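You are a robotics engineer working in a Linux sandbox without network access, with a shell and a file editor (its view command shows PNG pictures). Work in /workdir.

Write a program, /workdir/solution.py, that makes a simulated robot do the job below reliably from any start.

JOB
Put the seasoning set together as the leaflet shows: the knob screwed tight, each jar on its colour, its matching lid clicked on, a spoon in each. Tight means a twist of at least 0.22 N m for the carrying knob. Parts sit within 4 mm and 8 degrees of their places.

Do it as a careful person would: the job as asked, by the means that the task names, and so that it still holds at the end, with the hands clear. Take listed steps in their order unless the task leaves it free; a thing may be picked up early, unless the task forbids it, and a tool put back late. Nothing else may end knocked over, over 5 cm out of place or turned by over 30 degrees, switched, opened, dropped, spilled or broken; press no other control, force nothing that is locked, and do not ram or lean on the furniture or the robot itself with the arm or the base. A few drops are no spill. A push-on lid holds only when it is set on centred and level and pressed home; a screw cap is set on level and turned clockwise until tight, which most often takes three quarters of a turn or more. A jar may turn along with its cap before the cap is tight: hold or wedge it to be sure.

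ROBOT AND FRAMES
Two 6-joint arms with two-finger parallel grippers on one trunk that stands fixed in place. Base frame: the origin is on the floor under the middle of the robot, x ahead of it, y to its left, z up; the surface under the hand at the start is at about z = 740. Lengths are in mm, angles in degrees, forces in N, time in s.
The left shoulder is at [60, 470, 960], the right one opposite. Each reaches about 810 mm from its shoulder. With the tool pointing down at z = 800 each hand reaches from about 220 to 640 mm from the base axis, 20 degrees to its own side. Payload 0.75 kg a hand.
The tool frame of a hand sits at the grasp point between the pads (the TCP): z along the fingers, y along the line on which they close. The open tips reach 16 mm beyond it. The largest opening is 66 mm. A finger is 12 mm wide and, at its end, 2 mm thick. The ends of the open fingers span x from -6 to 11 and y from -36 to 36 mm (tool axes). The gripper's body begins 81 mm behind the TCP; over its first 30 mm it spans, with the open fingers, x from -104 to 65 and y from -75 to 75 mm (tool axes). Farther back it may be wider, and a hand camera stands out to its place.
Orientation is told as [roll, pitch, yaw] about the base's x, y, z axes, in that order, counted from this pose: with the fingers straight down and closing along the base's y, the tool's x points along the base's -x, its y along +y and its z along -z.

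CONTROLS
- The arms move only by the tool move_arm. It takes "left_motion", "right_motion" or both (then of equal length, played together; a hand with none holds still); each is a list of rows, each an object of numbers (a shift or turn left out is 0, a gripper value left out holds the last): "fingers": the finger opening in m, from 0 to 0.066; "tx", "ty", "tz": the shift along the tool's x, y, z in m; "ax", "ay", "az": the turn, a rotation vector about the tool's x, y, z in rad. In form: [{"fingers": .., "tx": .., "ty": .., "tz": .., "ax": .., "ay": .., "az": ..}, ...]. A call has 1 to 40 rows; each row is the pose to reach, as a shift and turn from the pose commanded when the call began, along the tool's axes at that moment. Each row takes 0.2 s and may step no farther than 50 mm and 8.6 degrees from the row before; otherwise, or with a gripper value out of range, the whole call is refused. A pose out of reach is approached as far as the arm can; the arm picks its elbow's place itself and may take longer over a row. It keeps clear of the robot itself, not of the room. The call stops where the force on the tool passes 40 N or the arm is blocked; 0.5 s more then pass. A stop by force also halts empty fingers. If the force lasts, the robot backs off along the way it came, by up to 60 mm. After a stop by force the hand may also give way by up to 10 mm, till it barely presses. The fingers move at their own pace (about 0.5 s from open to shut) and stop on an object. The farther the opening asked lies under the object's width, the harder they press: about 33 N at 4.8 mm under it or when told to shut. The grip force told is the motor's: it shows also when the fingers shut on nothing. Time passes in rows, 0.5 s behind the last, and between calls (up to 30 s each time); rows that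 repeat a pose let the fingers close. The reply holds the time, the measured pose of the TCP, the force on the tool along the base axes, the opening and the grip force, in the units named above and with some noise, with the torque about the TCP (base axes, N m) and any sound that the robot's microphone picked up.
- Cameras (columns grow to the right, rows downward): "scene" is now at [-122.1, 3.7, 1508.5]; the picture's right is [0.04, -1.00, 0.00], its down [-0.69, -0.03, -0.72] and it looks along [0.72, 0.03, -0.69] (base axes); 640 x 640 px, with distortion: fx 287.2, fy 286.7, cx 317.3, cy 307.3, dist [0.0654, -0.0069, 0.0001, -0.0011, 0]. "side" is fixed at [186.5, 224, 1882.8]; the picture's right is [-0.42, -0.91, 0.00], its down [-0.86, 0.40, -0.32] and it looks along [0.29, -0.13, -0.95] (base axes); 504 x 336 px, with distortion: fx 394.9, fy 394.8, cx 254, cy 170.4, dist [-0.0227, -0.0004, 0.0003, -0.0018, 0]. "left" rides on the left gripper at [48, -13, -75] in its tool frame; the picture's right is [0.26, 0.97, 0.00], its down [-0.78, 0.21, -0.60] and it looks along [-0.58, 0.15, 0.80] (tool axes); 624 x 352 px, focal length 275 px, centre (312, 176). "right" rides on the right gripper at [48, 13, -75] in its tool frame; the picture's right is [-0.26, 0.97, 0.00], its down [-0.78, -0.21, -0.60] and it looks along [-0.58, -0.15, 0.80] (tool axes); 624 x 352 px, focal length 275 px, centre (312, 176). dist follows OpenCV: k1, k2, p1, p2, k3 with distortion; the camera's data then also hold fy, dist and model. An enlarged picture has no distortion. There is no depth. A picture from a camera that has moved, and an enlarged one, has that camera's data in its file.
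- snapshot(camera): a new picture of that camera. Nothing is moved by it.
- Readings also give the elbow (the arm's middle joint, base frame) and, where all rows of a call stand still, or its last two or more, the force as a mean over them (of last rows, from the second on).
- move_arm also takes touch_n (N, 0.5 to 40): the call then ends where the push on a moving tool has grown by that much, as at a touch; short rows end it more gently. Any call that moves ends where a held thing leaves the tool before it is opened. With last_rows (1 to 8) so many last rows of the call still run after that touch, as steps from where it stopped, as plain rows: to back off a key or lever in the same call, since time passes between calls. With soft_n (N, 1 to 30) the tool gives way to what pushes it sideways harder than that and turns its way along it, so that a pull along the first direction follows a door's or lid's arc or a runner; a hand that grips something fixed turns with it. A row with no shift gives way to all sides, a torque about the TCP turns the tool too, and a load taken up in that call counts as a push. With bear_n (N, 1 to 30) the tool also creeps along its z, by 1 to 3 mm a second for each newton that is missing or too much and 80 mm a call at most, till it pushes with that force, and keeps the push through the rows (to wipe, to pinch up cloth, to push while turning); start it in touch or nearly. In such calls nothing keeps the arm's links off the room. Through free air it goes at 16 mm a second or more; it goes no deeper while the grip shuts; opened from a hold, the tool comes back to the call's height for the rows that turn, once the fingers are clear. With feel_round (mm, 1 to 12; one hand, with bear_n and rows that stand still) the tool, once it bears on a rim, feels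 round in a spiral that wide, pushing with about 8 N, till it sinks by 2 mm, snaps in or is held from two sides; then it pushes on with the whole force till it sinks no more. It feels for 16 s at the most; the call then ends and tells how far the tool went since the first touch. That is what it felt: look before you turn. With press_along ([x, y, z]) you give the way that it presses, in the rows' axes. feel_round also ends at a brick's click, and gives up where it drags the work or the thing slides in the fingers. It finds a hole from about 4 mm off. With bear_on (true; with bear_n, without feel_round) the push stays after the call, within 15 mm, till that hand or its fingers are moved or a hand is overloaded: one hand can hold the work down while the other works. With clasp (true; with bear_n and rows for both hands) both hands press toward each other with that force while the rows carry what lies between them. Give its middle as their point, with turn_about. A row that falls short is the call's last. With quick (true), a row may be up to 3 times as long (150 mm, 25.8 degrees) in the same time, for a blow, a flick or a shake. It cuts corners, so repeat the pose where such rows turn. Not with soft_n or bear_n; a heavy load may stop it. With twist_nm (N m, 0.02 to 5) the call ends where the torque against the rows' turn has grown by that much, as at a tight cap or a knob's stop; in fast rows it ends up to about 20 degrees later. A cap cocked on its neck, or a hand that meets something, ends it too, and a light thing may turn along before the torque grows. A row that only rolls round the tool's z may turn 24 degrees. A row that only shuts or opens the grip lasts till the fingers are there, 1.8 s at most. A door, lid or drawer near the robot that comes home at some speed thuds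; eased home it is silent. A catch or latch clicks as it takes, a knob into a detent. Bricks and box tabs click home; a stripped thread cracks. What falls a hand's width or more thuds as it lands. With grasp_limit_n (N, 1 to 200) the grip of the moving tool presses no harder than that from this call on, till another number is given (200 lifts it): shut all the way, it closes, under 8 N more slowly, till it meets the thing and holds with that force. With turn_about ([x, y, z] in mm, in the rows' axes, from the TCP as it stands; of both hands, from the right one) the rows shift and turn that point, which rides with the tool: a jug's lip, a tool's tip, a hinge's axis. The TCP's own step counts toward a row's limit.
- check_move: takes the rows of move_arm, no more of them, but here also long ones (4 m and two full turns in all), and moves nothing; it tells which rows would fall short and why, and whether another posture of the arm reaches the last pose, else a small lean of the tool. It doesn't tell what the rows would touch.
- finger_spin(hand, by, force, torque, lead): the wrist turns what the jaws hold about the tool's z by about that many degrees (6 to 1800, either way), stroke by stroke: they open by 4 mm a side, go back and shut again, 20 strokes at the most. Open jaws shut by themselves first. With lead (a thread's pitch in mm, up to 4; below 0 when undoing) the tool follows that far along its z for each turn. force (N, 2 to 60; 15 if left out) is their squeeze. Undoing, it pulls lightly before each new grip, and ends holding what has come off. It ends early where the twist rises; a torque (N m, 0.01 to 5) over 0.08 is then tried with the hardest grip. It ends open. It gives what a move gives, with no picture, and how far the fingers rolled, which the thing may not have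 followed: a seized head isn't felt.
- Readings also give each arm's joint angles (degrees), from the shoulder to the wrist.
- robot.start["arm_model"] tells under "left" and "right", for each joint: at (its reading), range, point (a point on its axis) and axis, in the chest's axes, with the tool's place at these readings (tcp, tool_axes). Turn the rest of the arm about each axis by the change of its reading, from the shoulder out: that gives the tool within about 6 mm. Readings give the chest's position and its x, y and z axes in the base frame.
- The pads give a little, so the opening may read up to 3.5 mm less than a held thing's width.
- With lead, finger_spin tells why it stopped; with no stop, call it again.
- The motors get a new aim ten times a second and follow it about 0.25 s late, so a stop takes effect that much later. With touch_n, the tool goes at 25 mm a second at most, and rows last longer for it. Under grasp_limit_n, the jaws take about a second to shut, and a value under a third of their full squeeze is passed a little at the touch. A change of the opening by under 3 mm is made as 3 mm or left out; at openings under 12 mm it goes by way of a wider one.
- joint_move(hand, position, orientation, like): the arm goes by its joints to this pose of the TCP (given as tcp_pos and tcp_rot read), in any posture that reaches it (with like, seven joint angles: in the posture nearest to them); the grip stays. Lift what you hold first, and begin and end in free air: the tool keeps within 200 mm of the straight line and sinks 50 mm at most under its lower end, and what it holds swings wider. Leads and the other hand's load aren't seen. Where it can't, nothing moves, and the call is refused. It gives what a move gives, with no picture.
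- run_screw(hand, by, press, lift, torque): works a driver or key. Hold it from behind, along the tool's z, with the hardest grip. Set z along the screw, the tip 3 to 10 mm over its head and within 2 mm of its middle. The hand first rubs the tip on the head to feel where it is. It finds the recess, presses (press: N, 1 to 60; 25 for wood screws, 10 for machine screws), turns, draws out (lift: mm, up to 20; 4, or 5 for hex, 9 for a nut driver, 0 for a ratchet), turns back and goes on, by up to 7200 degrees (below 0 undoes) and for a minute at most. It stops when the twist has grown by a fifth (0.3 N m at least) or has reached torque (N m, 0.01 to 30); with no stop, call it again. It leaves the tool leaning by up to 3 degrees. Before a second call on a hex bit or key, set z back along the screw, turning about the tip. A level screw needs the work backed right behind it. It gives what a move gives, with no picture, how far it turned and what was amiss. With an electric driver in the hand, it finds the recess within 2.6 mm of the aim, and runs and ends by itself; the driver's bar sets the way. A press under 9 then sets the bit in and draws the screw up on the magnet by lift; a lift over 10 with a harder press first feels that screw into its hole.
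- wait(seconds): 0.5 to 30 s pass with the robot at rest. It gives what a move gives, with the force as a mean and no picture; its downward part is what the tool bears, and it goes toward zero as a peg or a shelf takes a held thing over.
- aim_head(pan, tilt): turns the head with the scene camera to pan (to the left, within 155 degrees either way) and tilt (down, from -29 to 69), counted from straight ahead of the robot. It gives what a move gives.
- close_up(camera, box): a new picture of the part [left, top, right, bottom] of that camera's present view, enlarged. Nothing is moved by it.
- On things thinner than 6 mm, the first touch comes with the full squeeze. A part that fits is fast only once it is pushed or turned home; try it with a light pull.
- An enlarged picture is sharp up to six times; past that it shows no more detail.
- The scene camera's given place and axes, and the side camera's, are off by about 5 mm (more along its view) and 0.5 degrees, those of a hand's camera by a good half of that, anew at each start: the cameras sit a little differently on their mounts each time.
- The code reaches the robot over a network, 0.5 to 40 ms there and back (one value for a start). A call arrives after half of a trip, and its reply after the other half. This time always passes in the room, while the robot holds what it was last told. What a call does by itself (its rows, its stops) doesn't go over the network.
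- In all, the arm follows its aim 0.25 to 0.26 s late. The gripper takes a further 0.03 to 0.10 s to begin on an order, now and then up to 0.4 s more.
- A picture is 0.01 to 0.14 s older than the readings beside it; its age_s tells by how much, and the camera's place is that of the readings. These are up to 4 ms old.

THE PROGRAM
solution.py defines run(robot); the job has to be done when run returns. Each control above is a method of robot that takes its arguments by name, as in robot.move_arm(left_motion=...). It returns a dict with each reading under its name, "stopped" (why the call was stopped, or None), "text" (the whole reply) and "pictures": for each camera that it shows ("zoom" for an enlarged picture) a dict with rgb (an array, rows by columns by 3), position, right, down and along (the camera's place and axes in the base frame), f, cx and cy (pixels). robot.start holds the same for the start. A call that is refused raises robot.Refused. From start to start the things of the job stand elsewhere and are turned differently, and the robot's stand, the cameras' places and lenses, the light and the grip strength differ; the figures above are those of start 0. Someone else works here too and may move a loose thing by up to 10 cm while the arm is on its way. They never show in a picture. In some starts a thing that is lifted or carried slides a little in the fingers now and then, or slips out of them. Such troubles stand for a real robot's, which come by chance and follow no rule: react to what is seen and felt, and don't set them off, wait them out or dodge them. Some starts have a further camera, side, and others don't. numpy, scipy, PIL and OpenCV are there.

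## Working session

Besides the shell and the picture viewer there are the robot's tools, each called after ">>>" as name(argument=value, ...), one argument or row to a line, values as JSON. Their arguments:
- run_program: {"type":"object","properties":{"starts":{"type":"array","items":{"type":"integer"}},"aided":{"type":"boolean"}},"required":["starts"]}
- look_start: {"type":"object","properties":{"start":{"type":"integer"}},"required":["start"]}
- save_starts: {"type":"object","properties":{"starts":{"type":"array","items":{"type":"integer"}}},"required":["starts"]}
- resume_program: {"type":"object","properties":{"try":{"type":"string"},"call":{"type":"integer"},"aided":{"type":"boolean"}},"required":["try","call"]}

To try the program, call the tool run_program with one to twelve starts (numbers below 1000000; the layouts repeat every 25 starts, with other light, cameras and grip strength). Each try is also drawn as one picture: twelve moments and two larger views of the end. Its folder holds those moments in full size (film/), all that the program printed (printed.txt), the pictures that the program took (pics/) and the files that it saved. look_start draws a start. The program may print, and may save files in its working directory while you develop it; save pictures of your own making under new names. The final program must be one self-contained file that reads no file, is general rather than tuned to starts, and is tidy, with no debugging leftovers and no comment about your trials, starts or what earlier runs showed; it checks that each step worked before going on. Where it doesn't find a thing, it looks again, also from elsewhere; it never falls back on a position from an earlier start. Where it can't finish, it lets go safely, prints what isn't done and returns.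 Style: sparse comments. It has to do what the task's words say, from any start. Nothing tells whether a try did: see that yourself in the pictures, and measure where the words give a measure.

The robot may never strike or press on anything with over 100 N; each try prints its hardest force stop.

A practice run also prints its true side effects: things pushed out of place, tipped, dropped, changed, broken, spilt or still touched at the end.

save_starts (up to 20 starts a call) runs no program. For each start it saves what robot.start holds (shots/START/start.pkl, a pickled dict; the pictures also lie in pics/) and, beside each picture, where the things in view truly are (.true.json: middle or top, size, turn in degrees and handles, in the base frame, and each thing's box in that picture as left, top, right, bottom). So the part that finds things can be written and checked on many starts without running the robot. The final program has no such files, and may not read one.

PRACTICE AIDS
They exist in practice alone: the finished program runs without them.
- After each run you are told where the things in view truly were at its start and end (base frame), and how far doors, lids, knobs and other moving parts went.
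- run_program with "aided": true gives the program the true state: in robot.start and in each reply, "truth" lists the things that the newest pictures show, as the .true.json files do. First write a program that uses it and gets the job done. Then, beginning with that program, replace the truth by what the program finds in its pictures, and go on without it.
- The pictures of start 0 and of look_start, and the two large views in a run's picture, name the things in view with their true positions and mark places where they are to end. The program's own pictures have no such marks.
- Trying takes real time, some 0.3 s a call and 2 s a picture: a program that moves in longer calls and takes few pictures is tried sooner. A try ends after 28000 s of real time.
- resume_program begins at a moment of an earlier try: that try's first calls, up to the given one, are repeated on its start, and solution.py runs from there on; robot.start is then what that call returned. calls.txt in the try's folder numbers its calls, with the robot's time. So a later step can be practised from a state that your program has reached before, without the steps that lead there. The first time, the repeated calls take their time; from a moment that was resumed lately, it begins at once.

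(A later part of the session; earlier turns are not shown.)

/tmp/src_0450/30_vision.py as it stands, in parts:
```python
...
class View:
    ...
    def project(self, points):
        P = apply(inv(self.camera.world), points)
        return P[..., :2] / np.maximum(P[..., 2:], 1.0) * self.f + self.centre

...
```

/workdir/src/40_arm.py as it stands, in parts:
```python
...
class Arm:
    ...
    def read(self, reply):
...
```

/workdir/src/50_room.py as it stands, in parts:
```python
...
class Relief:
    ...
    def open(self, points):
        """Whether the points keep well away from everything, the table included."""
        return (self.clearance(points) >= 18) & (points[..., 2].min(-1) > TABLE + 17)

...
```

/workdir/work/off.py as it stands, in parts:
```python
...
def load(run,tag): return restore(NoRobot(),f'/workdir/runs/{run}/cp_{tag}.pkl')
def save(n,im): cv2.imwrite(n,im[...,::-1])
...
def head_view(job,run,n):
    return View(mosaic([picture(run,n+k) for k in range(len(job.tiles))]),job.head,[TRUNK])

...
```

```bash
cd /workdir && grep -n -E "FAILED|==|spoon|hunt|seen|examine" runs/054_start100/log.txt | awk 'NR<30 || /\[(7[5-9]|8|9|10|11|12)[0-9]+\]/ || /FAILED|==/' | cut -c1-200 | tail -150
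```

```text
16:[14] found spoon 0.76 [672. 291. 753.]
17:[14] found spoon 0.65 [415. 452. 755.]
33:[58] found spoon 0.6 [628. 341. 758.]
34:== finding_the_stand call 58 t=110.1 real=163 incalls=71
35:[106] examine spoon 0.72 0.7 [635. 350. 753.] [-0.4  -0.9  -0.18]
36:[106] examine spoon 0.19 0.7 [635. 350. 753.] [-0.4  -0.9  -0.18]
37:== finding_the_parts call 106 t=241.7 real=284 incalls=154
72:== moving_the_stand call 194 t=355.2 real=409 incalls=261
93:== short_spacer call 220 t=391.6 real=445 incalls=295
113:== guard call 248 t=432.1 real=489 incalls=336
133:== long_spacer call 276 t=470.1 real=528 incalls=373
189:== knob call 416 t=679.9 real=740 incalls=576
197:** FAILED Mishap('the right arm did not get through: stopped in row 8 (right hand): the held thing left the tool; the commanded pose is now the measured one')
199:== rec1 call 429 t=701.5 real=757 incalls=592
202:[442] examine red jar 0.61 0.65 [ 385. -295.  764.] [-0.46  0.89  0.01]
203:[442] examine red jar 0.27 0.65 [ 385. -295.  764.] [-0.46  0.89  0.01]
237:== red_jar call 502 t=816.3 real=873 incalls=691
256:== yellow_jar call 529 t=860.1 real=917 incalls=732
282:== green_jar call 572 t=934.5 real=995 incalls=805
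308:== blue_jar call 615 t=1004.9 real=1095 incalls=899
324:== red_lid call 639 t=1042.7 real=1142 incalls=943
343:== yellow_lid call 665 t=1086.4 real=1187 incalls=985
362:== green_lid call 691 t=1131.4 real=1231 incalls=1025
363:[696] examine blue lid 0.86 0.89 [ 369. -220.  747.] [0. 0. 1.]
364:[696] examine blue lid 0.62 0.89 [ 369. -220.  747.] [0. 0. 1.]
383:== blue_lid call 724 t=1200.2 real=1294 incalls=1079
384:[724] fetch spoon None
386:[728] sight spoon 0.72 [ 3.4  2.1 -2.5]
387:[732] gripped spoon 2.9 [ 0.1 -1.4 -0.8]
397:[751] hold spoon 0.59 [-0.1  0.   0.5  0.2  0.1  0. ] [0.77 0.58]
400:[754] measure spoon 0.41 0.84 0.74 0.96 0.75 0.0 0.72 0.81 0.62 [-1.7 -0.2 -1.1 -0.8 -0.1  0.1]
401:[754] measure spoon 0.57 0.55 0.71 0.56 0.65 0.43 0.27 0.56 0.68 0.66 0.0 0.46 0.76 0.39 [-1.7 -0.2 -1.1 -0.8 -0.1  0.1]
404:[758] measure spoon 0.46 0.87 0.79 0.92 0.78 0.0 0.7 0.77 0.61 [-0.7  1.8 -0.5  0.3  0.1 -0.1]
405:[758] measure spoon 0.56 0.56 0.73 0.53 0.6 0.44 0.27 0.53 0.67 0.67 0.0 0.46 0.77 0.52 [-0.7  1.8 -0.5  0.3  0.1 -0.1]
412:[768] inspect spoon 0.55 0.89 0.79 0.85 0.78 0.79 0.9 0.72 0.79 0.9 [ 0.  -0.5 -0.2 -0.6 -0.2 -0. ]
413:== spoon_red_jar call 768 t=1276.7 real=1360 incalls=1137
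414:[768] fetch spoon None
416:[773] sight spoon 0.74 [-2.3  1.1 -3.2]
417:[773] fetch spoon None
419:[775] sight spoon 0.62 [ 3.7  2.7 -0.6]
420:[775] fetch spoon None
422:[777] sight spoon 0.72 [-3.5 -3.  -1.2]
423:[777] fetch spoon None
425:[780] sight spoon 0.77 [-1.3 -4.7  1.7]
426:[780] fetch spoon None
428:[783] sight spoon 0.72 [ 1.   4.6 -1.2]
429:[783] fetch spoon None
431:[786] sight spoon 0.75 [-0.6 -3.5  1.4]
432:[790] gripped spoon 2.9 [-1.3  0.3  0.7]
433:[792] hold spoon 0.84 [-2.  -0.4  1.4 -0.3  0.9 -0. ] [0.39 0.7 ]
435:[792] handover spoon 3.1 [[0.41, -0.71, -0.57], [340.0, -60.0, 1060.0]] [-0.48  0.82 -0.31] [ 0.  0. -1.]
436:[795] hold spoon 0.55 [-1.7 -0.1 -2.5  0.2  0.5 -0. ] [0.48 0.6 ]
438:[798] take spoon 0.75 0.41 0.06 [ 3.2  0.3  1.1 -0.5 -0.7 -0.5]
439:[800] take spoon 0.61 0.5 0.0 [ 3.5  0.3  0.6 -0.6 -1.  -0.6]
440:[803] gripped spoon 16.6 [ 0.4  1.2 -0. ]
441:[808] hold spoon 0.55 [-0.3 -1.4  0.8 -0.7  0.3  0. ] [0.74 0.55]
442:** FAILED Mishap('there is no good way to take the spoon')
444:== rec2 call 808 t=1350.3 real=1419 incalls=1189
445:[810] hold spoon 0.58 [-0.3 -0.3  0.5 -0.1  0.2  0. ] [0.76 0.61]
446:[823] found spoon 0.81 [ 377. -354.  754.]
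447:[823] fetch spoon None
449:[825] sight spoon 0.81 [ 0.3 -2.8 -1.1]
450:[829] gripped spoon 2.9 [-0.3  0.7  0.1]
451:[831] hold spoon 0.76 [-0.2 -0.2  0.5  0.2 -1.2 -0. ] [0.94 0.77]
452:[831] handover spoon 3.1 [[-0.29, -0.5, -0.82], [340.0, 60.0, 1060.0]] [ 0.36  0.61 -0.71] [-0.  0. -1.]
453:[833] hold spoon 0.28 [ 0.1 -0.   0.2 -1.2  0.1  0. ] [0.46 0.37]
455:[836] take spoon 0.15 0.7 0.54 [ 1.9  0.5  1.9 -0.   0.3  0.3]
457:[838] handover spoon 3.0 [[-0.21, -0.79, -0.57], [420.0, 60.0, 1060.0]] [ 0.42  0.7  -0.57] [-0.  0. -1.]
458:[840] hold spoon 0.55 [ 2.7 -0.2  0.6  0.8 -0.7 -0. ] [0.75 0.63]
459:[843] take spoon 0.74 0.12 0.44 [-0.7 -0.9 -1.   0.4 -0.1 -0.2]
460:[845] take spoon 0.73 0.16 0.55 [-0.4 -1.  -0.7  0.6 -0.2 -0. ]
461:[848] gripped spoon 16.6 [ 0.2 -0.4  1.1]
462:[853] hold spoon 0.62 [ 2.1  0.3  0.5  0.1 -0.5  0. ] [0.79 0.73]
463:[855] hold spoon 0.65 [ 0.5  0.1  0.5 -0.  -0.3 -0. ] [0.82 0.6 ]
465:[858] measure spoon 0.78 0.87 0.73 0.63 0.55 0.68 0.48 0.6 0.78 0.67 0.47 0.64 [ 2.3  1.1 -1.5  0.   0.8 -0.3]
466:[858] measure spoon 0.53 0.69 0.78 0.93 0.65 0.75 0.43 0.6 0.68 0.53 0.53 0.0 0.27 0.9 0.57 [ 2.3  1.1 -1.5  0.   0.8 -0.3]
469:[862] measure spoon 0.75 0.89 0.82 0.67 0.74 0.7 0.55 0.21 0.67 0.79 0.7 0.54 0.0 0.66 [-1.5 -0.1 -0.3  0.2 -0.1 -0.1]
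470:[862] measure spoon 0.53 0.69 0.8 0.92 0.7 0.71 0.53 0.61 0.69 0.52 0.53 0.0 0.34 0.89 0.56 [-1.5 -0.1 -0.3  0.2 -0.1 -0.1]
477:[872] inspect spoon 0.75 0.82 0.82 0.71 0.25 0.67 0.43 0.57 0.9 0.67 0.88 0.55 0.64 0.88 [-0.3 -0.   0.7 -0.2  0.2  0. ]
478:== spoon_yellow_jar call 872 t=1451.8 real=1513 incalls=1268
479:[872] fetch spoon None
480:[872] relocate spoon right stem 6.6
481:[875] sight spoon 0.75 [ 1.   1.8 -0.7]
482:[879] gripped spoon 2.9 [ 0.1 -0.5  0.6]
483:[881] hold spoon 0.26 [-0.5 -0.3  0.2 -0.2  0.2 -0. ] [0.47 0.33]
485:[884] hold spoon 0.36 [-0.1 -0.1  0.1 -0.  -0.  -0. ] [0.53 0.47]
487:[888] fetch spoon None
489:[892] sight spoon 0.67 [-0.8 -2.2 -4.8]
490:[896] gripped spoon 2.9 [ 0.4 -0.3  2.1]
491:[898] hold spoon 0.71 [ 0.1 -0.4 -0.2  0.1 -0.8 -0. ] [0.91 0.69]
492:[898] handover spoon 3.2 [[0.21, -0.79, -0.57], [420.0, 0.0, 1060.0]] [ 0.52  0.66 -0.55] [ 0.17 -0.04 -0.98]
493:[901] hold spoon 0.7 [ 0.2 -0.2  0.  -0.1 -0.7  0. ] [0.88 0.66]
494:[904] take spoon 0.75 0.0 0.12 [-0.3 -2.4 -2.7  0.2 -0.1 -0.2]
495:[906] take spoon 0.82 0.0 0.45 [-0.7 -2.4 -2.1  0.4 -0.4 -0.3]
496:[909] gripped spoon 16.6 [-1.1 -0.2  0.3]
497:[914] hold spoon 0.85 [-0.5  0.5  0.8  0.1  0.4 -0. ] [1.03 0.82]
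498:[916] hold spoon 0.83 [ 0.2 -0.1  0.5 -0.1  0.1  0. ] [1.01 0.91]
500:[919] measure spoon 0.73 0.88 0.0 0.75 0.5 0.85 0.79 0.73 0.0 0.0 0.78 0.96 [-0.9 -0.   2.  -0.1  0.4  0.4]
501:[919] measure spoon 0.54 0.5 0.82 0.78 0.75 0.52 0.24 0.66 0.55 0.41 0.37 0.6 0.0 0.53 0.78 0.57 [-0.9 -0.   2.  -0.1  0.4  0.4]
504:[923] measure spoon 0.63 0.84 0.0 0.65 0.71 0.81 0.76 0.8 0.0 0.0 0.87 0.89 [-0.5  0.6  0.4  0.2  0.6 -0. ]
505:[923] measure spoon 0.57 0.52 0.81 0.81 0.75 0.53 0.19 0.66 0.59 0.41 0.33 0.59 0.0 0.53 0.76 0.47 [-0.5  0.6  0.4  0.2  0.6 -0. ]
512:[933] inspect spoon 0.74 0.84 0.0 0.72 0.47 0.92 0.8 0.72 0.62 0.0 0.9 0.96 0.96 [ 0.2 -0.   1.  -0.3 -0.  -0. ]
513:== spoon_green_jar call 933 t=1560.3 real=1601 incalls=1347
514:** FAILED Mishap('the spoon is nowhere to be seen')
516:== rec3 call 978 t=1658.2 real=1691 incalls=1407
517:[987] found spoon 0.47 [391. -96. 832.]
518:[991] examine spoon 0.42 0.27 [389. -99. 836.] [-0.02 -0.16  0.99]
519:[991] examine spoon 0.05 0.27 [389. -99. 836.] [-0.02 -0.16  0.99]
520:** FAILED Mishap('the spoon is not where it seemed to be')
522:== rec4 call 991 t=1672.7 real=1715 incalls=1420
523:[1008] found spoon 0.49 [ 751. -218.  786.]
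524:[1012] examine spoon 0.28 0.2 [ 793. -229.  782.] [-0.06  0.65 -0.76]
525:[1012] examine spoon 0.25 0.2 [ 793. -229.  782.] [-0.06  0.65 -0.76]
526:** FAILED Mishap('the spoon is not where it seemed to be')
528:== rec5 call 1012 t=1698.8 real=1751 incalls=1443
529:[1037] found spoon 0.33 [ 438. -484.  755.]
530:[1041] examine spoon 0.26 0.15 [ 478. -497.  779.] [-0.03  0.01  1.  ]
531:[1041] examine spoon 0.01 0.15 [ 478. -497.  779.] [-0.03  0.01  1.  ]
532:** FAILED Mishap('the spoon is not where it seemed to be')
534:== rec6 call 1041 t=1742.6 real=1797 incalls=1472
535:[1074] found spoon 0.26 [ 272. -179.  756.]
536:[1078] examine spoon 0.18 0.24 [ 234. -171.  753.] [ 0.18 -0.98 -0.1 ]
537:[1078] examine spoon 0.07 0.24 [ 234. -171.  753.] [ 0.18 -0.98 -0.1 ]
538:** FAILED Mishap('the spoon is not where it seemed to be')
540:== rec7 call 1078 t=1813.6 real=1868 incalls=1516
541:[1111] found spoon 0.39 [ 275. -140.  788.]
542:[1115] examine spoon 0.2 0.2 [ 276. -158.  764.] [ 0.31 -0.74  0.6 ]
543:[1115] examine spoon 0.09 0.2 [ 276. -158.  764.] [ 0.31 -0.74  0.6 ]
544:** FAILED Mishap('the spoon is not where it seemed to be')
546:== rec8 call 1115 t=1883.1 real=1937 incalls=1558
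547:[1154] found spoon 0.36 [ 780. -493.  755.]
548:[1158] examine spoon 0.2 0.19 [ 815. -502.  757.] [ 0.11  0.96 -0.24]
549:[1158] examine spoon 0.07 0.19 [ 815. -502.  757.] [ 0.11  0.96 -0.24]
550:** FAILED Mishap('the spoon is not where it seemed to be')
552:== rec9 call 1158 t=1965.7 real=2013 incalls=1605
553:[1199] found spoon 0.27 [ 533. -495.  755.]
554:[1203] examine spoon 0.27 0.2 [ 547. -497.  775.] [ 0.11 -0.08  0.99]
555:[1203] examine spoon 0.16 0.2 [ 547. -497.  775.] [ 0.11 -0.08  0.99]
556:** FAILED Mishap('the spoon is not where it seemed to be')
558:== rec10 call 1203 t=2053.6 real=2091 incalls=1654
559:[1244] found spoon 0.43 [ 260. -415.  788.]
560:[1250] examine spoon 0.18 0.13 [ 243. -457.  808.] [-0.01  0.15  0.99]
561:[1250] examine spoon 0.15 0.13 [ 243. -457.  808.] [-0.01  0.15  0.99]
562:** FAILED Mishap('the spoon is not where it seemed to be')
564:== rec11 call 1250 t=2148.7 real=2174 incalls=1707
565:[1296] found spoon 0.34 [ 309. -148.  792.]
568:** FAILED Mishap('the spoon is not where it seemed to be')
```

```bash
cd /workdir && sed -n 1,37p runs/054_start100/log.txt | cut -c1-160; ls runs/054_start100 | grep -v "^n[0-9]" ; ls runs/054_start100/pics | head -30; cat work/off.py; cat src/50_room.py
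```

```text
   true stand [511. -15. -89.] est [510.  -18.7]
[14] found stand 0.89 [510. -18. 816.]
[14] found rack 0.89 [493. 340. 770.]
[14] found guard 0.86 [515. 183. 752.]
[14] found peg board 0.87 [357. 206. 752.]
[14] found red lid 0.88 [ 525. -181.  747.]
[14] found yellow lid 0.85 [ 332. -392.  747.]
[14] found green lid 0.87 [ 639. -346.  747.]
[14] found blue lid 0.84 [ 384. -261.  747.]
[14] found red jar 0.77 [ 434. -369.  775.]
[14] found yellow jar 0.68 [343.  -2. 775.]
[14] found green jar 0.64 [683. -86. 775.]
[14] found blue jar 0.78 [ 623. -206.  775.]
[14] found knob 0.76 [373.  74. 756.]
[14] found long spacer 0.85 [342. -79. 775.]
[14] found spoon 0.76 [672. 291. 753.]
[14] found spoon 0.65 [415. 452. 755.]
[14] found short spacer 0.69 [ 308. -150.  751.]
[18] calibrate 0.86
[20] calibrate 0.92
[22] calibrate 0.77 0.88 0.85 0.93 0.73 0.57 0.38 0.66 0.51 0.5 0.48 0.58 0.8 0.47 0.79 0.36
[24] calibrate 0.9 0.89 0.64 0.59 0.85 0.66 0.07 0.71 0.41 0.88
[27] calibrate 0.95 0.96 0.0 0.8 0.86
[29] calibrate 0.88 0.89 0.81 0.65 0.8 0.81 0.0 0.38
[31] calibrate 0.9 0.82 0.86 0.92 0.64 0.56 0.68 0.68 0.52 0.68 0.71 0.25
[35] calibrate 0.88
[37] calibrate 0.88
[39] calibrate 0.81 0.58 0.62 0.57 0.85 0.87 0.8 0.87 0.68 0.37 0.5 0.73 0.41 0.74 0.63
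[41] calibrate 0.9 0.81 0.78 0.78 0.0 0.78 0.74 0.0
[44] calibrate 0.87 0.87 0.83 0.52 0.59 0.73 0.79 0.0 1.0
[46] calibrate 0.84 0.78 0.76
[48] calibrate 0.79 0.61 0.66 0.69 0.83 0.92 0.85 0.68 0.49 0.47 0.69 0.39 0.47
[58] found spoon 0.6 [628. 341. 758.]
== finding_the_stand call 58 t=110.1 real=163 incalls=71
[106] examine spoon 0.72 0.7 [635. 350. 753.] [-0.4  -0.9  -0.18]
[106] examine spoon 0.19 0.7 [635. 350. 753.] [-0.4  -0.9  -0.18]
== finding_the_parts call 106 t=241.7 real=284 incalls=154
calls.txt
cp_blue_jar.pkl
cp_blue_lid.pkl
cp_finding_the_parts.pkl
cp_finding_the_stand.pkl
cp_green_jar.pkl
cp_green_lid.pkl
cp_guard.pkl
cp_knob.pkl
cp_long_spacer.pkl
cp_moving_the_stand.pkl
cp_rec1.pkl
cp_rec10.pkl
cp_rec11.pkl
cp_rec2.pkl
cp_rec3.pkl
cp_rec4.pkl
cp_rec5.pkl
cp_rec6.pkl
cp_rec7.pkl
cp_rec8.pkl
cp_rec9.pkl
cp_red_jar.pkl
cp_red_lid.pkl
cp_short_spacer.pkl
cp_spoon_green_jar.pkl
cp_spoon_red_jar.pkl
cp_spoon_yellow_jar.pkl
cp_yellow_jar.pkl
cp_yellow_lid.pkl
film
film.png
log.txt
map_blue_jar.png
map_blue_lid.png
map_finding_the_parts.png
map_finding_the_stand.png
map_green_jar.png
map_green_lid.png
map_guard.png
map_knob.png
map_long_spacer.png
map_moving_the_stand.png
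map_rec1.png
map_rec10.png
map_rec11.png
map_rec2.png
map_rec3.png
map_rec4.png
map_rec5.png
map_rec6.png
map_rec7.png
map_rec8.png
map_rec9.png
map_red_jar.png
map_red_lid.png
map_short_spacer.png
map_spoon_green_jar.png
map_spoon_red_jar.png
map_spoon_yellow_jar.png
map_yellow_jar.png
map_yellow_lid.png
moves.pkl
pics
printed.txt
solution.py
000_left.json
000_left.png
000_right.json
000_right.png
000_scene.json
000_scene.png
000_side.json
000_side.png
007_scene.json
007_scene.png
008_zoom.json
008_zoom.png
009_zoom.json
009_zoom.png
010_zoom.json
010_zoom.png
011_zoom.json
011_zoom.png
012_zoom.json
012_zoom.png
013_zoom.json
013_zoom.png
014_zoom.json
014_zoom.png
015_zoom.json
015_zoom.png
016_zoom.json
016_zoom.png
018_zoom.json
018_zoom.png
import glob,os
os.makedirs('/tmp/off',exist_ok=True);os.chdir('/tmp/off')
exec(''.join(open(f).read() for f in sorted(glob.glob('/workdir/src/*.py')))+open('/workdir/work/harness.py').read())
class NoRobot: start={}
def load(run,tag): return restore(NoRobot(),f'/workdir/runs/{run}/cp_{tag}.pkl')
def save(n,im): cv2.imwrite(n,im[...,::-1])
exec(open('/workdir/work/fall.py').read().split("def patch")[1].join(['def patch','']))
def picture(run,n):
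    f=[f for f in glob.glob(f'/workdir/runs/{run}/pics/{n:03d}_*.json') if 'true' not in f][0]
    D=json.load(open(f));D['rgb']=cv2.imread([x for x in glob.glob(f[:-4]+'*') if not x.endswith('json')][0])[...,::-1];D['name']=f.split('_')[-1][:-5];return D
def hand_view(job,run,n):
    D=picture(run,n);arm=job.left if D['name']=='left' else job.right
    arm.locate(camera_pose(D)@inv(arm.mount));return arm.view_from(arm.tool.T,D)
def head_view(job,run,n):
    return View(mosaic([picture(run,n+k) for k in range(len(job.tiles))]),job.head,[TRUNK])

def _locate(self,reading):
    self.q = self.ik(reading, 605.9) + self.offset;self.tool.T = self.fk(self.q)
Arm.locate=_locate
def pic_no(run,n):
    calls=[int(l.split()[0]) for l in open(f'/workdir/runs/{run}/calls.txt') if l.split()[-1] in('snapshot','close_up')]
    nums=sorted(int(os.path.basename(f)[:-4].split('_')[0]) for f in glob.glob(f'/workdir/runs/{run}/pics/*.png'))
    nums=[k for k in nums if k>0]
    return nums[max(i for i,c in enumerate(calls) if c<=n)]
def picture(run,n):
    f=[f for f in glob.glob(f'/workdir/runs/{run}/pics/{n:03d}_*.json') if 'true' not in f][0]
    D=json.load(open(f));D['rgb']=cv2.imread([x for x in glob.glob(f[:-4]+'*') if not x.endswith('json')][0])[...,::-1];D['name']=f.split('_')[-1][:-5];return D
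# ---------------------------------------------------------------- room to move in

CELL, CORNER, CELLS = 2.0, np.array([60.0, -800.0]), (440, 800)
MARGINS, TALLEST = np.array([0, 2, 4, 8, 12, 18, 26]), 250
GRID = np.dstack([CORNER + CELL * np.indices(CELLS).transpose(1, 2, 0), np.full(CELLS, TABLE)])
TRUNK = Frame(pose(), None, Shape().box((-200, -600, 700), (140, 600, 912)))
# Heights to keep above: beyond the work area, round the shoulders, and over the robot's own body.
SURROUNDINGS = np.float32(np.select([(GRID[..., 0] > 820) | (np.abs(GRID[..., 1]) > 720),
                                     norm(np.abs(GRID[..., :2]) - (60, 470)) < 112,
                                     GRID[..., 0] < 144, GRID[..., 0] < 184], [200, 185, 175, 98]))


def cells(points):
    index = ((points[..., :2] - CORNER) / CELL + 0.5).astype(int)
    return np.clip(index[..., 0], 0, CELLS[0] - 1), np.clip(index[..., 1], 0, CELLS[1] - 1)


def grown(image, radius):
    size = 2 * int(round(radius)) + 1
    return cv2.dilate(image, cv2.getStructuringElement(cv2.MORPH_ELLIPSE, (size, size)))


def stamped(points):
    heights = np.zeros(CELLS, np.float32)
    np.maximum.at(heights, cells(points), (points[:, 2] - TABLE).astype(np.float32))
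    return cv2.morphologyEx(heights, cv2.MORPH_CLOSE, np.ones((3, 3)))


def bare_table(view):
    """The largest table-coloured part of the picture that no sharp edge divides."""
    contrast = np.sqrt(blur(view.tensor[..., 0] + view.tensor[..., 2], 1.2))
    table = np.uint8((view.colours['table'] > 0.5) & (contrast < 0.012 + 1.5 * np.median(contrast)))
    _, labels, stats, _ = cv2.connectedComponentsWithStats(cv2.erode(table, np.ones((5, 5))))
    return grown(np.float32(labels == np.argmax(np.r_[0, stats[1:, cv2.CC_STAT_AREA]])), 5)


def unexplained(clutter, things):
    """The clutter without the patches that lie close round these things."""
    count, patches = cv2.connectedComponents(np.uint8(clutter > 0))
    near = grown(stamped(np.vstack([apply(t.world, t.shape.cloud()) for t in things])), 20) > 0
    return clutter * np.isin(patches, [k for k in range(1, count) if near[patches == k].mean() < 0.85])


def empty(views, points):
    """Whether bare table shows through the points in any of the views."""
    return np.any([(sample(bare_table(v), v.project(points)) > 0.8) & ((points - v.camera.pos) @ v.camera.axis > 20)
                   for v in views], 0)


def carve(clutter, views, things):
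    """Lowers the clutter to the greatest heights that the views allow."""
    heights, levels = clutter[::2, ::2].copy(), np.arange(0, TALLEST + 1, 10)
    odd = heights > 0
    above = empty(views, GRID[::2, ::2][odd][:, None] + levels[:, None] * UP)
    heights[odd] = np.minimum(heights[odd], np.where(above.any(1), levels[above.argmax(1)], TALLEST))
    heights *= cv2.morphologyEx(np.uint8(heights > 0), cv2.MORPH_OPEN, np.ones((7, 7)))
    return unexplained(np.kron(heights, np.ones((2, 2), np.float32)), things)


def table_top(overview):
    bare = empty([overview], GRID)
    return cv2.fillConvexPoly(np.uint8(bare), cv2.convexHull(np.argwhere(bare)[:, ::-1].astype(np.int32)), 1)


def map_clutter(overview, views, things):
    """The heights of the unknown things on the table."""
    points = GRID[::2, ::2]
    odd = (sample(overview.colours['clear'], overview.project(points)) > 0.9) & ~empty([overview], points)
    odd &= cv2.erode(table_top(overview)[::2, ::2], np.ones((5, 5))) > 0
    odd[odd] = overview.visible(points[odd], things, -9.0, glass=False)
    return carve(np.kron(np.float32(TALLEST * odd), np.ones((2, 2), np.float32)), [overview, *views], things)


class Relief:
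    """Heights above the table, grown by each of the margins. All below them counts as solid."""

    def __init__(self, heights):
        self.heights, layers = heights, []
        for margin, step in zip(MARGINS, np.diff(MARGINS, prepend=0)):
            heights = grown(heights, step / CELL)
            layers.append(np.where(heights > 0, heights + 0.8 * margin, 1.0) + TABLE)
        self.layers = np.stack(layers, -1).astype(np.float32)

    def open(self, points):
        """Whether the points keep well away from everything, the table included."""
        return (self.clearance(points) >= 18) & (points[..., 2].min(-1) > TABLE + 17)

    def clearance(self, points):
        """The largest margin that each set of points keeps; below zero for a collision."""
        kept = (points[..., 2:] > self.layers[cells(points)]).all(-2).sum(-1)
        return np.r_[-5, MARGINS][kept]
```

```bash
cd /workdir && cat > /tmp/a.py <<'E'
exec(open('/workdir/work/off.py').read())
run='054_start100'
job=load(run,'finding_the_stand')
v=head_view(job,run,8)
im=v.rgb.copy()
p=v.project(np.array([[563,540,755.]]))[0]
print(p,im.shape)
cv2.circle(im,(int(p[0]),int(p[1])),50,(255,0,0),2)
save('/workdir/work/t.png',cv2.resize(im,None,fx=.7,fy=.7))
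E
python3 /tmp/a.py
```

```text
[431.64 270.66] (715, 2069, 3)
```

View /workdir/work/t.png

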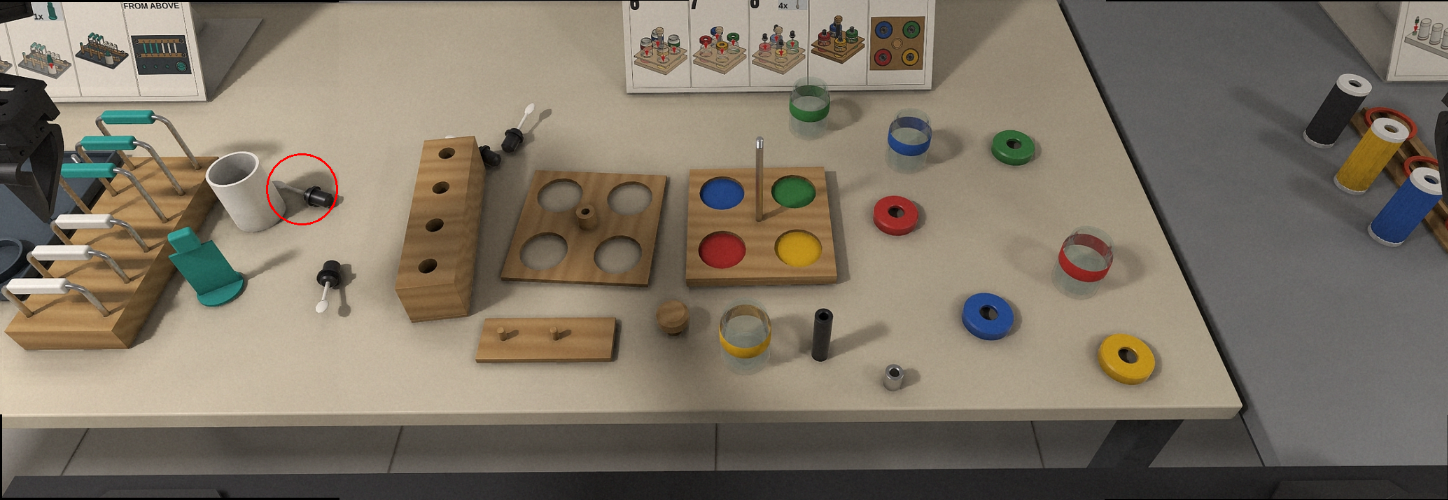

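```bash
cd /workdir && cat src/30_vision.py && cat src/20_shapes.py
```

```text
# ---------------------------------------------------------------- pictures and model fitting

# Hue against the table, its half width, and the least strength.
HUES = {'red': (-2, 18, 0.2), 'yellow': (84, 14, 0.33), 'green': (142, 16, 0.17), 'blue': (-124, 18, 0.24),
        'wood': (57, 13, 0.1)}


def ramp(x, zero, one):
    return np.clip((x - zero) / (one - zero), 0, 1)


def blur(image, sigma):
    return cv2.GaussianBlur(image.astype(np.float32), (0, 0), sigma)


def sample(image, uv):
    count = np.size(uv) // 2
    rows = np.resize(np.asarray(uv, np.float32), (count // 1024 + 1, 1024, 2))
    out = cv2.remap(image, rows, None, cv2.INTER_LINEAR, borderMode=cv2.BORDER_CONSTANT)
    return out.reshape((-1,) + image.shape[2:])[:count].reshape(np.shape(uv)[:-1] + image.shape[2:])


def camera_pose(picture):
    axes = np.array([picture[k] for k in ('right', 'down', 'along')], float).T
    return pose(picture['position'], Rotation.from_matrix(axes).as_matrix())


def crop(uv, size, zoom):
    """The box, shaped like the picture and inside it, that holds these pixels."""
    size = np.array(size)
    lo, hi = np.clip(uv.min(0), 0, size), np.clip(uv.max(0), 0, size)
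    span = np.round(size * np.clip(((hi - lo) / size).max(), 1 / zoom, 1))
    corner = np.clip((lo + hi - span) // 2, 0, size - span)
    return [int(v) for v in np.r_[corner, corner + span]]


def mosaic(tiles, f=1200.0):
    """Joins enlarged parts of one camera's view into one picture."""
    corners = np.array([[(np.array(c) - (t['cx'], t['cy'])) * f / t['f'] for c in ((0, 0), t['rgb'].shape[1::-1])]
                        for t in tiles])
    lo = corners[:, 0].min(0)
    width, height = (corners[:, 1].max(0) - lo).astype(int)
    rgb = np.zeros((height, width, 3), np.uint8)
    for tile, corner in zip(tiles, corners[:, 0]):
        scale = f / tile['f']
        cv2.warpAffine(np.asarray(tile['rgb']), np.c_[np.eye(2) * scale, corner - lo + (scale - 1) / 2],
                       (width, height), rgb, cv2.INTER_LINEAR, cv2.BORDER_TRANSPARENT)
    return {'rgb': rgb, 'f': f, 'cx': -lo[0], 'cy': -lo[1]}


class View:
    """A picture, its camera's frame, and the gripper frames that may stand in the way."""

    def __init__(self, picture, camera, blockers=()):
        self.picture, self.rgb, self.camera, self.blockers = picture, np.asarray(picture['rgb']), camera, list(blockers)
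        self.f, self.centre = float(picture['f']), np.array([picture['cx'], picture['cy']], float) - 0.5
        self.size = np.array(self.rgb.shape[1::-1])

    def project(self, points):
        P = apply(inv(self.camera.world), points)
        return P[..., :2] / np.maximum(P[..., 2:], 1.0) * self.f + self.centre

    def inside(self, uv, margin=3):
        return np.all((uv >= margin) & (uv <= self.size - 1 - margin), axis=-1)

    def on_level(self, uv, z):
        T = self.camera.world
        xy = (np.asarray(uv, float) - self.centre) / self.f
        ray = xy @ T[:3, :2].T + T[:3, 2]
        return T[:3, 3] + ray * ((z - T[2, 3]) / np.minimum(ray[..., 2:], -1e-3))

    def scale(self, point):
        return self.f / norm(point - self.camera.pos)

    def tensor(self):
        """Colour structure tensor of the picture's relative contrast."""
        image = blur(self.rgb, 0.9)
        level = blur(image.mean(2), 3.0) + 35
        gx, gy = (cv2.Scharr(image, -1, 1 - k, k) / (32 * level[..., None]) for k in (0, 1))
        return np.dstack([(gx * gx).sum(2), (gx * gy).sum(2), (gy * gy).sum(2)])

    def colours(self):
        """How surely each pixel shows each colour, judged against the table near it."""
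        logs = np.log(blur(self.rgb, 0.8) + 6)
        tone = np.dstack([logs[..., 0] - logs[..., 1], logs[..., 1] - logs[..., 2], logs.mean(2)])
        size = tuple(self.size)
        small = cv2.resize(tone, (160, 160 * size[1] // size[0]), interpolation=cv2.INTER_NEAREST)
        grid = np.stack(np.meshgrid(*map(np.arange, small.shape[1::-1])), -1) * size[0] / 160
        points = self.on_level(grid, TABLE)
        clear = self.visible(points.reshape(-1, 3), ()).reshape(grid.shape[:2])
        likely = clear & np.all(np.abs(points[..., :2] - (500, 30)) < (300, 570), -1)
        tones = np.vstack([small[likely], tone[size[1] // 4, size[0] // 2]]) / (1, 1, 8)
        table = tones[::7][np.argmax(cKDTree(tones).query_ball_point(tones[::7], 0.04, return_length=True))] * (1, 1, 8)
        for spread, reach in ((0.06, 8), (0.045, 4), (0.04, 3)):
            weight = (np.exp(-0.5 * norm((small - table) / (spread, spread, 0.3)) ** 2) * likely)[..., None]
            table = (blur(small * weight, reach) + 0.02 * table) / (blur(weight, reach)[..., None] + 0.02)
        a, b, light = np.moveaxis(tone - cv2.resize(table.astype(np.float32), size), -1, 0)
        hue, vivid = np.arctan2(b, a) / DEG, np.hypot(a, b)
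        maps = {name: ramp(np.abs(wrap(hue - middle)), width + 8, width) * ramp(vivid, least, least + 0.15)
                for name, (middle, width, least) in HUES.items()}
        maps['painted'] = sum(maps[name] for name in COLOURS)
        maps['wood'] = maps['wood'] * (1 - maps['yellow'])
        maps['black'] = ramp(light, -0.55, -0.9) * ramp(vivid, 0.45, 0.3)
        maps['white'] = ramp(b, -0.02, -0.06) * ramp(vivid, 0.25, 0.18) * ramp(light, -0.7, -0.45)
        maps['table'] = ramp(vivid, 0.14, 0.1)
        maps['clear'] = cv2.resize(cv2.erode(clear.astype(np.float32), np.ones((3, 3))), size) * (self.rgb.max(2) > 0)
        return {name: (image * maps['clear']).astype(np.float32) for name, image in maps.items()}

    def visible(self, points, bodies, gap=0.35, glass=True):
        """Which points are in the picture and not behind one of the bodies or a gripper."""
        eye = self.camera.pos
        seen = self.inside(self.project(points), -40) & ((points - eye) @ self.camera.axis > 20)
        length, ray = norm(eye - points), unit(eye - points)
        for body in list(bodies) + self.blockers:
            shape, back = body.shape.opaque if glass else body.shape, inv(body.world)
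            start, way = apply(back, points), ray @ back[:3, :3].T
            with np.errstate(divide='ignore', invalid='ignore'):
                a, b = (shape.lo - 6 - start) / way, (shape.hi + 6 - start) / way
            near = np.maximum(np.fmin(a, b).max(1), 0.5)
            far = np.minimum(np.fmax(a, b).min(1), length - 25)
            i = np.flatnonzero(seen & (far > near))
            if len(i):
                steps = near[i, None] + (far - near)[i, None] * np.linspace(0, 1, 36) ** 1.5
                depth = shape.distance(start[i, None] + way[i, None] * steps[..., None]).min(1)
                seen[i] = depth > (1.0 if body in self.blockers else -gap)
        return seen


def across(tensor, normal):
    """Squared contrast across edges with this normal, less what runs the wrong way."""
    nx, ny = normal[..., 0], normal[..., 1]
    a = tensor[..., 0] * nx * nx + 2 * tensor[..., 1] * nx * ny + tensor[..., 2] * ny * ny
    return np.maximum(3 * a - 2 * (tensor[..., 0] + tensor[..., 2]), 0)


def trust(contrast2):
    return contrast2 / (contrast2 + 0.028 ** 2)


class Outline:
    """The edges of one body that one view should show."""

    def __init__(self, view, body, others=(), spacing=4.0):
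        self.view, self.body = view, body
        T = body.world
        step = spacing / view.scale(apply(T, body.shape.middle))
        points, tangents = body.shape.edges(apply(inv(T), view.camera.pos), max(step, 0.7))
        seen = view.visible(apply(T, points), {body, *others} - set(view.blockers))
        self.points, self.tangents = points[seen], tangents[seen]
        self.place()

    def place(self):
        T = self.body.world
        self.xyz = apply(T, self.points)
        self.uv = self.view.project(self.xyz)
        along = unit(self.view.project(apply(T, self.points + 0.1 * self.tangents)) - self.uv)
        self.normal = along[:, ::-1] * (1, -1)

    def find_edges(self, reach, keep=4):
        """For each point, the offsets and strengths of the best edges along its normal."""
        offsets = np.arange(-np.ceil(reach) - 1, np.ceil(reach) + 1.1, 0.5)
        uv = self.uv[:, None] + self.normal[:, None] * offsets[:, None]
        c = across(sample(self.view.tensor, uv), self.normal[:, None]) * self.view.inside(uv, 1)
        g = np.sqrt(c)
        left, mid, right = g[:, :-4], g[:, 2:-2], g[:, 4:]
        peak = (mid >= g[:, 1:-3]) & (mid > g[:, 3:-1]) & (left > 0) & (right > 0)
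        strength = np.where(peak, trust(c[:, 2:-2]), 0)
        fine = np.clip((right - left) / np.maximum(2 * (2 * mid - left - right), 1e-9), -0.5, 0.5)
        best = np.argsort(-strength, 1)[:, :keep]
        return np.take_along_axis(offsets[2:-2] + fine, best, 1), np.take_along_axis(strength, best, 1)

    def support(self, within=1.3):
        """The share of the outline that lies on an edge in the picture."""
        self.place()
        shown = self.view.inside(self.uv)
        if shown.sum() < 6:
            return 0.0
        offset, strength = self.find_edges(3)
        return float((np.minimum(2 * strength, 1) * (np.abs(offset) < within)).max(1)[shown].mean())

    def slope(self, frame):
        """Pixels that each point moves along its normal per twist of the frame."""
        sign = (frame in self.body.chain()) - (frame in self.view.camera.chain())
        C, T = self.view.camera.world, frame.world
        P = apply(inv(C), self.xyz)
        pull = np.c_[self.normal, -(self.normal * P[:, :2]).sum(1) / P[:, 2]] * (self.view.f / P[:, 2:])
        pull = pull @ C[:3, :3].T @ T[:3, :3]
        return sign * np.c_[pull, np.cross(apply(inv(T), self.xyz), pull)]


def support(outlines):
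    counts = [o.view.inside(o.uv).sum() for o in outlines]
    return np.average([o.support() for o in outlines], weights=counts) if sum(counts) else 0.0


def best_shift(outlines, radius):
    """The shift in the picture, within the radius, that lays these outlines best on its edges."""
    view = outlines[0].view
    uv, normal = np.vstack([o.uv for o in outlines]), np.vstack([o.normal for o in outlines])
    cell = max(1.0, radius / 24)
    n = int(np.ceil(radius / cell))
    sector = np.round(np.arctan2(normal[:, 1], normal[:, 0]) / (np.pi / 8)).astype(int) % 8
    grid = np.stack(np.meshgrid(np.arange(-n, n + 1), np.arange(-n, n + 1)), -1).reshape(-1, 2) * cell
    score = np.zeros(len(grid))
    lo = np.clip(uv.min(0) - 1.4 * radius - 12, 0, view.size - 2).astype(int)
    hi = np.clip(uv.max(0) + 1.4 * radius + 12, lo + 2, view.size).astype(int)
    tensor = view.tensor[lo[1]:hi[1], lo[0]:hi[0]]
    for k in np.unique(sector):
        edge = trust(across(tensor, np.array([np.cos(k * np.pi / 8), np.sin(k * np.pi / 8)], np.float32)))
        edge = blur(edge, 0.8 * cell + 0.4) - 0.7 * blur(edge, 3 * cell + 3)
        score += sample(edge, uv[sector == k, None] - lo + grid).sum(0)
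    score *= 1 - 0.3 * (norm(grid) / radius) ** 2
    return grid[np.argmax(np.where(norm(grid) <= radius, score, 0))]


def freedom(shift, turn):
    """Twists of one standard deviation along and about a frame's own axes."""
    return np.diag(np.r_[np.broadcast_to(shift, 3), np.broadcast_to(turn, 3) * DEG])


def fit(groups, free, others=()):
    """Moves the free frames until the bodies' edges lie on those in the pictures.

    groups: (view, bodies, search radius in mm); free: frame -> its likely twists as columns.
    Returns the outlines and each frame's remaining covariance.
    """
    frames = list(free)
    start = {f: f.T.copy() for f in frames}
    ends = np.cumsum([0] + [free[f].shape[1] for f in frames])
    spans = {f: slice(a, b) for f, a, b in zip(frames, ends, ends[1:])}
    u, hessian = np.zeros(ends[-1]), np.eye(ends[-1])
    others = {*others, *(b for _, bodies, _ in groups for b in bodies)}

    def trace():
        sets = [[Outline(view, b, others) for b in bodies] for view, bodies, _ in groups]
        return [[o for o in outlines if len(o.points)] for outlines in sets]

    def slopes(outline):
        return np.hstack([outline.slope(f) @ free[f] for f in frames])

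    def solve(J, target, weight):
        H = J.T @ (J * weight[:, None]) + np.eye(len(u))
        return np.linalg.solve(H, J.T @ (weight * target) - u), H

    def advance(step):
        u[:] += step
        for f in frames:
            f.T = start[f] @ from_twist(free[f] @ u[spans[f]])

    rough = []
    for (view, bodies, radius), outlines in zip(groups, trace()):
        if radius and outlines:
            shift = best_shift(outlines, max(3.0, radius * view.scale(outlines[0].xyz.mean(0))))
            rough += [(slopes(o), o.normal @ shift) for o in outlines]
    if rough:
        J, target = np.vstack([r[0] for r in rough]), np.concatenate([r[1] for r in rough])
        advance(solve(J, target, np.full(len(J), 0.003))[0])
    outlines = []
    for retrace, widths in ((1, (7, 5, 4)), (0, (4, 3, 2.2)), (1, (2.2, 1.6, 1.2)), (0, (1.2, 1.0, 1.0))):
        if retrace:
            outlines = sum(trace(), [])
        if not outlines:
            break
        for o in outlines:
            o.place()
        J = np.vstack([slopes(o) for o in outlines])
        offset, strength = (np.vstack(a) for a in zip(*[o.find_edges(2.5 * widths[0]) for o in outlines]))
        step = np.zeros(len(u))
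        for width in np.repeat(widths, 3):
            w = strength * np.exp(-0.5 * ((offset - (J @ step)[:, None]) / width) ** 2)
            total = w.sum(1) + 1e-9
            step, hessian = solve(J, (w * offset).sum(1) / total, total / (total + 0.3) / (2 * width ** 2))
        advance(step)
    spread = np.linalg.inv(hessian)
    return outlines, {f: free[f] @ spread[spans[f], spans[f]] @ free[f].T for f in frames}


# ---------------------------------------------------------------- the gripper and the parts

def finger_shape(side):
    sections = ((16, -2, 8, 1.5), (-46, -25, 27, 22), (-57, -30, 30, 26), (-81, -20, 20, 26))
    shape = Shape().hull([(x, side * y, z) for z, x0, x1, t in sections for x in (x0, x1) for y in (0, t)])
    a, b, c = (-1.87, 0, 16), (8.03, 0, 16), (8.03, side * 1.52, 16)
    shape.lines += [(a, b), (b, c), (a, (-14.03, side * 3.22, -20)), (c, (15.47, side * 16.7, -20))]
    return shape


def plate(bottom, top, hole_radius, hole_floor):
    shape = Shape().box((-83, -83, bottom), (83, 83, top))
    for seat in SEATS:
        shape.bore(hole_radius, hole_floor or -5, 40, (top, hole_floor), seat)
    return shape


def spacer(length):
    shape = Shape().turned([(9, 0), (9, length)]).bore(4.6, -5, length + 5, (length - 1.3,))
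    shape.rings += [(0, 0, length, 6.0)]
    return shape


def rack():
    shape = Shape().box((-110, -30, 0), (110, 30, 62))
    shape.rings += [(x, 0, 62, 9.1) for x in (-84, -28, 28, 84)]
    return shape


def pads(shape, places, half, bottom, top):
    for x, y in places:
        shape.box((x - half, y - half, bottom), (x + half, y + half, top), edges=False)
    return shape


FINGERS = {side: finger_shape(side) for side in (-1, 1)}
PALM = (Shape().box((-25, -75, -106), (22, 75, -81)).box((-30, -40, -200), (30, 40, -106))
        .box((-120, -24, -140), (-30, 24, -97)).box((20, -25, -104), (67, 25, -76)))
SEATS = [(43, 43), (-43, 43), (-43, -43), (43, -43)]
COLOURS = ('red', 'yellow', 'green', 'blue')
PLATE_TOP, SEAT_FLOOR, POST_TOP = 17.5, 12.7, 150.0
BAND = [(25.9, 33.7), (25.9, 52.7)]
SCOOP = [(1.5, 0), (4.5, 2.5), (6, 7), (5.8, 11), (4, 15.5), (2.1, 18), (2.1, 47.3)]
STOPPER = [(6.5, 47.3), (8.7, 49.3), (8.7, 55), (12.5, 55), (12.5, 58), (8.8, 58), (8.8, 75.7), (6, 78)]
SHAPES = {
    'stand': plate(3, PLATE_TOP, 26.85, SEAT_FLOOR)
    .turned([(4, PLATE_TOP), (4, POST_TOP - 1), (3, POST_TOP)], rings=[(4, PLATE_TOP), (3, POST_TOP)]),
    'short spacer': spacer(22),
    'guard': plate(0, 6, 27.5, 0).turned([(11, 6), (11, 28)]).bore(4.65, -5, 40, (28,)),
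    'long spacer': spacer(70),
    'knob': Shape().turned([(9.4, 0), (9.4, 12.4), (17, 16.85), (17, 27.85), (13.2, 32)]),
    'jar': Shape(Shape().turned(BAND).bore(25, 0, 70, ())).turned(BAND)
    .turned([(25.5, 0), (25.5, 58), (22.7, 62), (22.7, 70)], rings=[(25.5, 0), (22.7, 70)], outline=False),
    'lid': Shape().turned([(26, 0), (26, 12.25), (24.25, 14)]).bore(9.3, -5, 20, (13.4,)).bore(23.2, -5, 9.3, (0, 9.3)),
    'spoon': Shape().turned(SCOOP + STOPPER, rings=[(6.5, 47.3), (12.5, 55), (12.5, 58), (6, 78)]),
    'rack': rack(),
    'peg board': pads(Shape().box((-70, -25, 0), (70, 25, 8)), [(x, 0) for x in (-45, -10, 10, 45)], 3.5, 8, 24),
}
# The colours that each kind shows, and where. Jars and lids show their own.
LOOKS = {'stand': {'wood': plate(12, PLATE_TOP, 26.85, 0), 'painted': pads(Shape(), SEATS, 17, 11, 14)},
         'spoon': {'black': Shape().turned(STOPPER), 'white': Shape().turned(SCOOP)},
         'short spacer': {'white': Shape().turned([(8.5, 18), (8.5, 22)]).bore(4.6, 0, 30, ()),
                          'black': Shape().turned([(3.5, 20), (3.5, 22)])},
         'long spacer': {'black': spacer(70)}}
SEAT_PATCHES = pads(Shape(), SEATS, 25, 11, 18)
FALLEN_LOOKS = {'short spacer': {'white': Shape().turned([(7, 0), (7, 22)])}}
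# The ways in which a kind may rest other than upright: its tilt, the height of its middle, the step between turns.
FALLEN = {'short spacer': [(90, 9, 20)], 'long spacer': [(90, 9, 11)], 'spoon': [(101, 15.4, 10)],
          'jar': [(90, 25.8, 15), (180, 35, 360)], 'lid': [(180, 7, 360), (90, 26, 17)],
          'knob': [(90, 17, 24), (64, 15.1, 24), (180, 16, 360)]}
HANGING_SPOON = 46.5
PERIODS = {'stand': 90, 'guard': 90, 'rack': 180, 'peg board': 180}
# Where each part is gripped: height on its axis, how far the fingertips reach past that, its width, opening to spare.
GRIPS = {'stand': (105, 14, 8, 24), 'short spacer': (15, 8, 18, 24), 'guard': (20, 9, 22, 24),
         'long spacer': (60, 10, 18, 24), 'knob': (22, 11, 34, 24), 'jar': (55, 8, 51.5, 24), 'lid': (8, 5, 52, 24),
         'spoon': (70, 7, 17.6, 24), 'stem': (31, 5, 4.2, 13), 'cornered stem': (31, 4, 4.2, 7),
         'short spacer foot': (4, 5, 18, 24), 'long spacer foot': (14, 5, 18, 24), 'knob foot': (4, 6, 18.8, 24),
         'jar foot': (16, 9, 51.5, 24), 'lid foot': (6, 5, 52, 24)}
WEIGHTS = {'stand': 0.45, 'guard': 0.07, 'jar': 0.06, 'jar foot': 0.06}


class Thing(Frame):
    def __init__(self, kind, T=None, colour=None):
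        super().__init__(pose() if T is None else T, None, SHAPES[kind])
        self.kind, self.colour, self.name = kind, colour, f'{colour} {kind}' if colour else kind
        self.doubtful, self.lost_at, self.not_at, self.place = False, None, [], None

    @property
    def looks(self):
        usual = LOOKS.get(self.kind, {self.colour or 'wood': self.shape.opaque})
        return usual if self.upright else FALLEN_LOOKS.get(self.kind, usual)

    @property
    def middle(self):
        return apply(self.world, self.shape.middle)

    @property
    def upright(self):
        return self.axis[2] > 0.95

    @property
    def fallen(self):
        return not self.upright and self.kind != 'spoon'

    @property
    def grounded(self):
        """Its pose without the few millimetres by which it seems to miss the table."""
        gap = apply(self.world, self.shape.cloud())[:, 2].min() - TABLE
        return shifted(self.world, -gap * UP * (gap < 4))

    def peered_into(self, eyes):
        """Whether a jar is seen along its axis from there, when its many rings are easily mistaken for each other."""
        return (self.kind == 'jar') * ramp(angle_between(eyes - self.middle, self.axis), 22, 12)

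    def odds(self):
        """How believable its place is, given where it was lost and where a close look did not bear it out."""
        far = 0 if self.lost_at is None else norm((self.middle - self.lost_at)[:2])
        return np.interp(far, (150, 400), (1, 0.8)) * np.prod([w for p, w in self.not_at if norm(self.middle - p) < 25])

    def stances(self):
        """For each way of resting, its poses with the middle over the origin of a level surface."""
        upright = HANGING_SPOON if self.kind == 'spoon' else self.shape.middle[2]
        ways = [(0, upright, 5 if self.kind in PERIODS else 360)] + FALLEN.get(self.kind, [])
        return [pose(height * UP, rot(2, np.arange(0, PERIODS.get(self.kind, 360), step)) @ rot(1, tilt))
                @ pose(-self.shape.middle) for tilt, height, step in ways]

    def unturned(self, basis):
        """The same freedom, without the turn that cannot be seen on a round part."""
        return basis if self.kind in PERIODS else basis * np.array([1, 1, 1, 1, 1, 0])[:, None]

    def resting(self, shift=8.0):
        """How it may differ from where it is thought to rest."""
        loose = 4 if not self.upright else 10 if self.kind == 'spoon' else 1
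        basis = freedom((shift, shift, 0.6 * loose), (0.3 * loose, 0.3 * loose, 0.8 * shift))
        return self.unturned(adjoint(inv(self.world) @ pose(self.middle)) @ basis)
```

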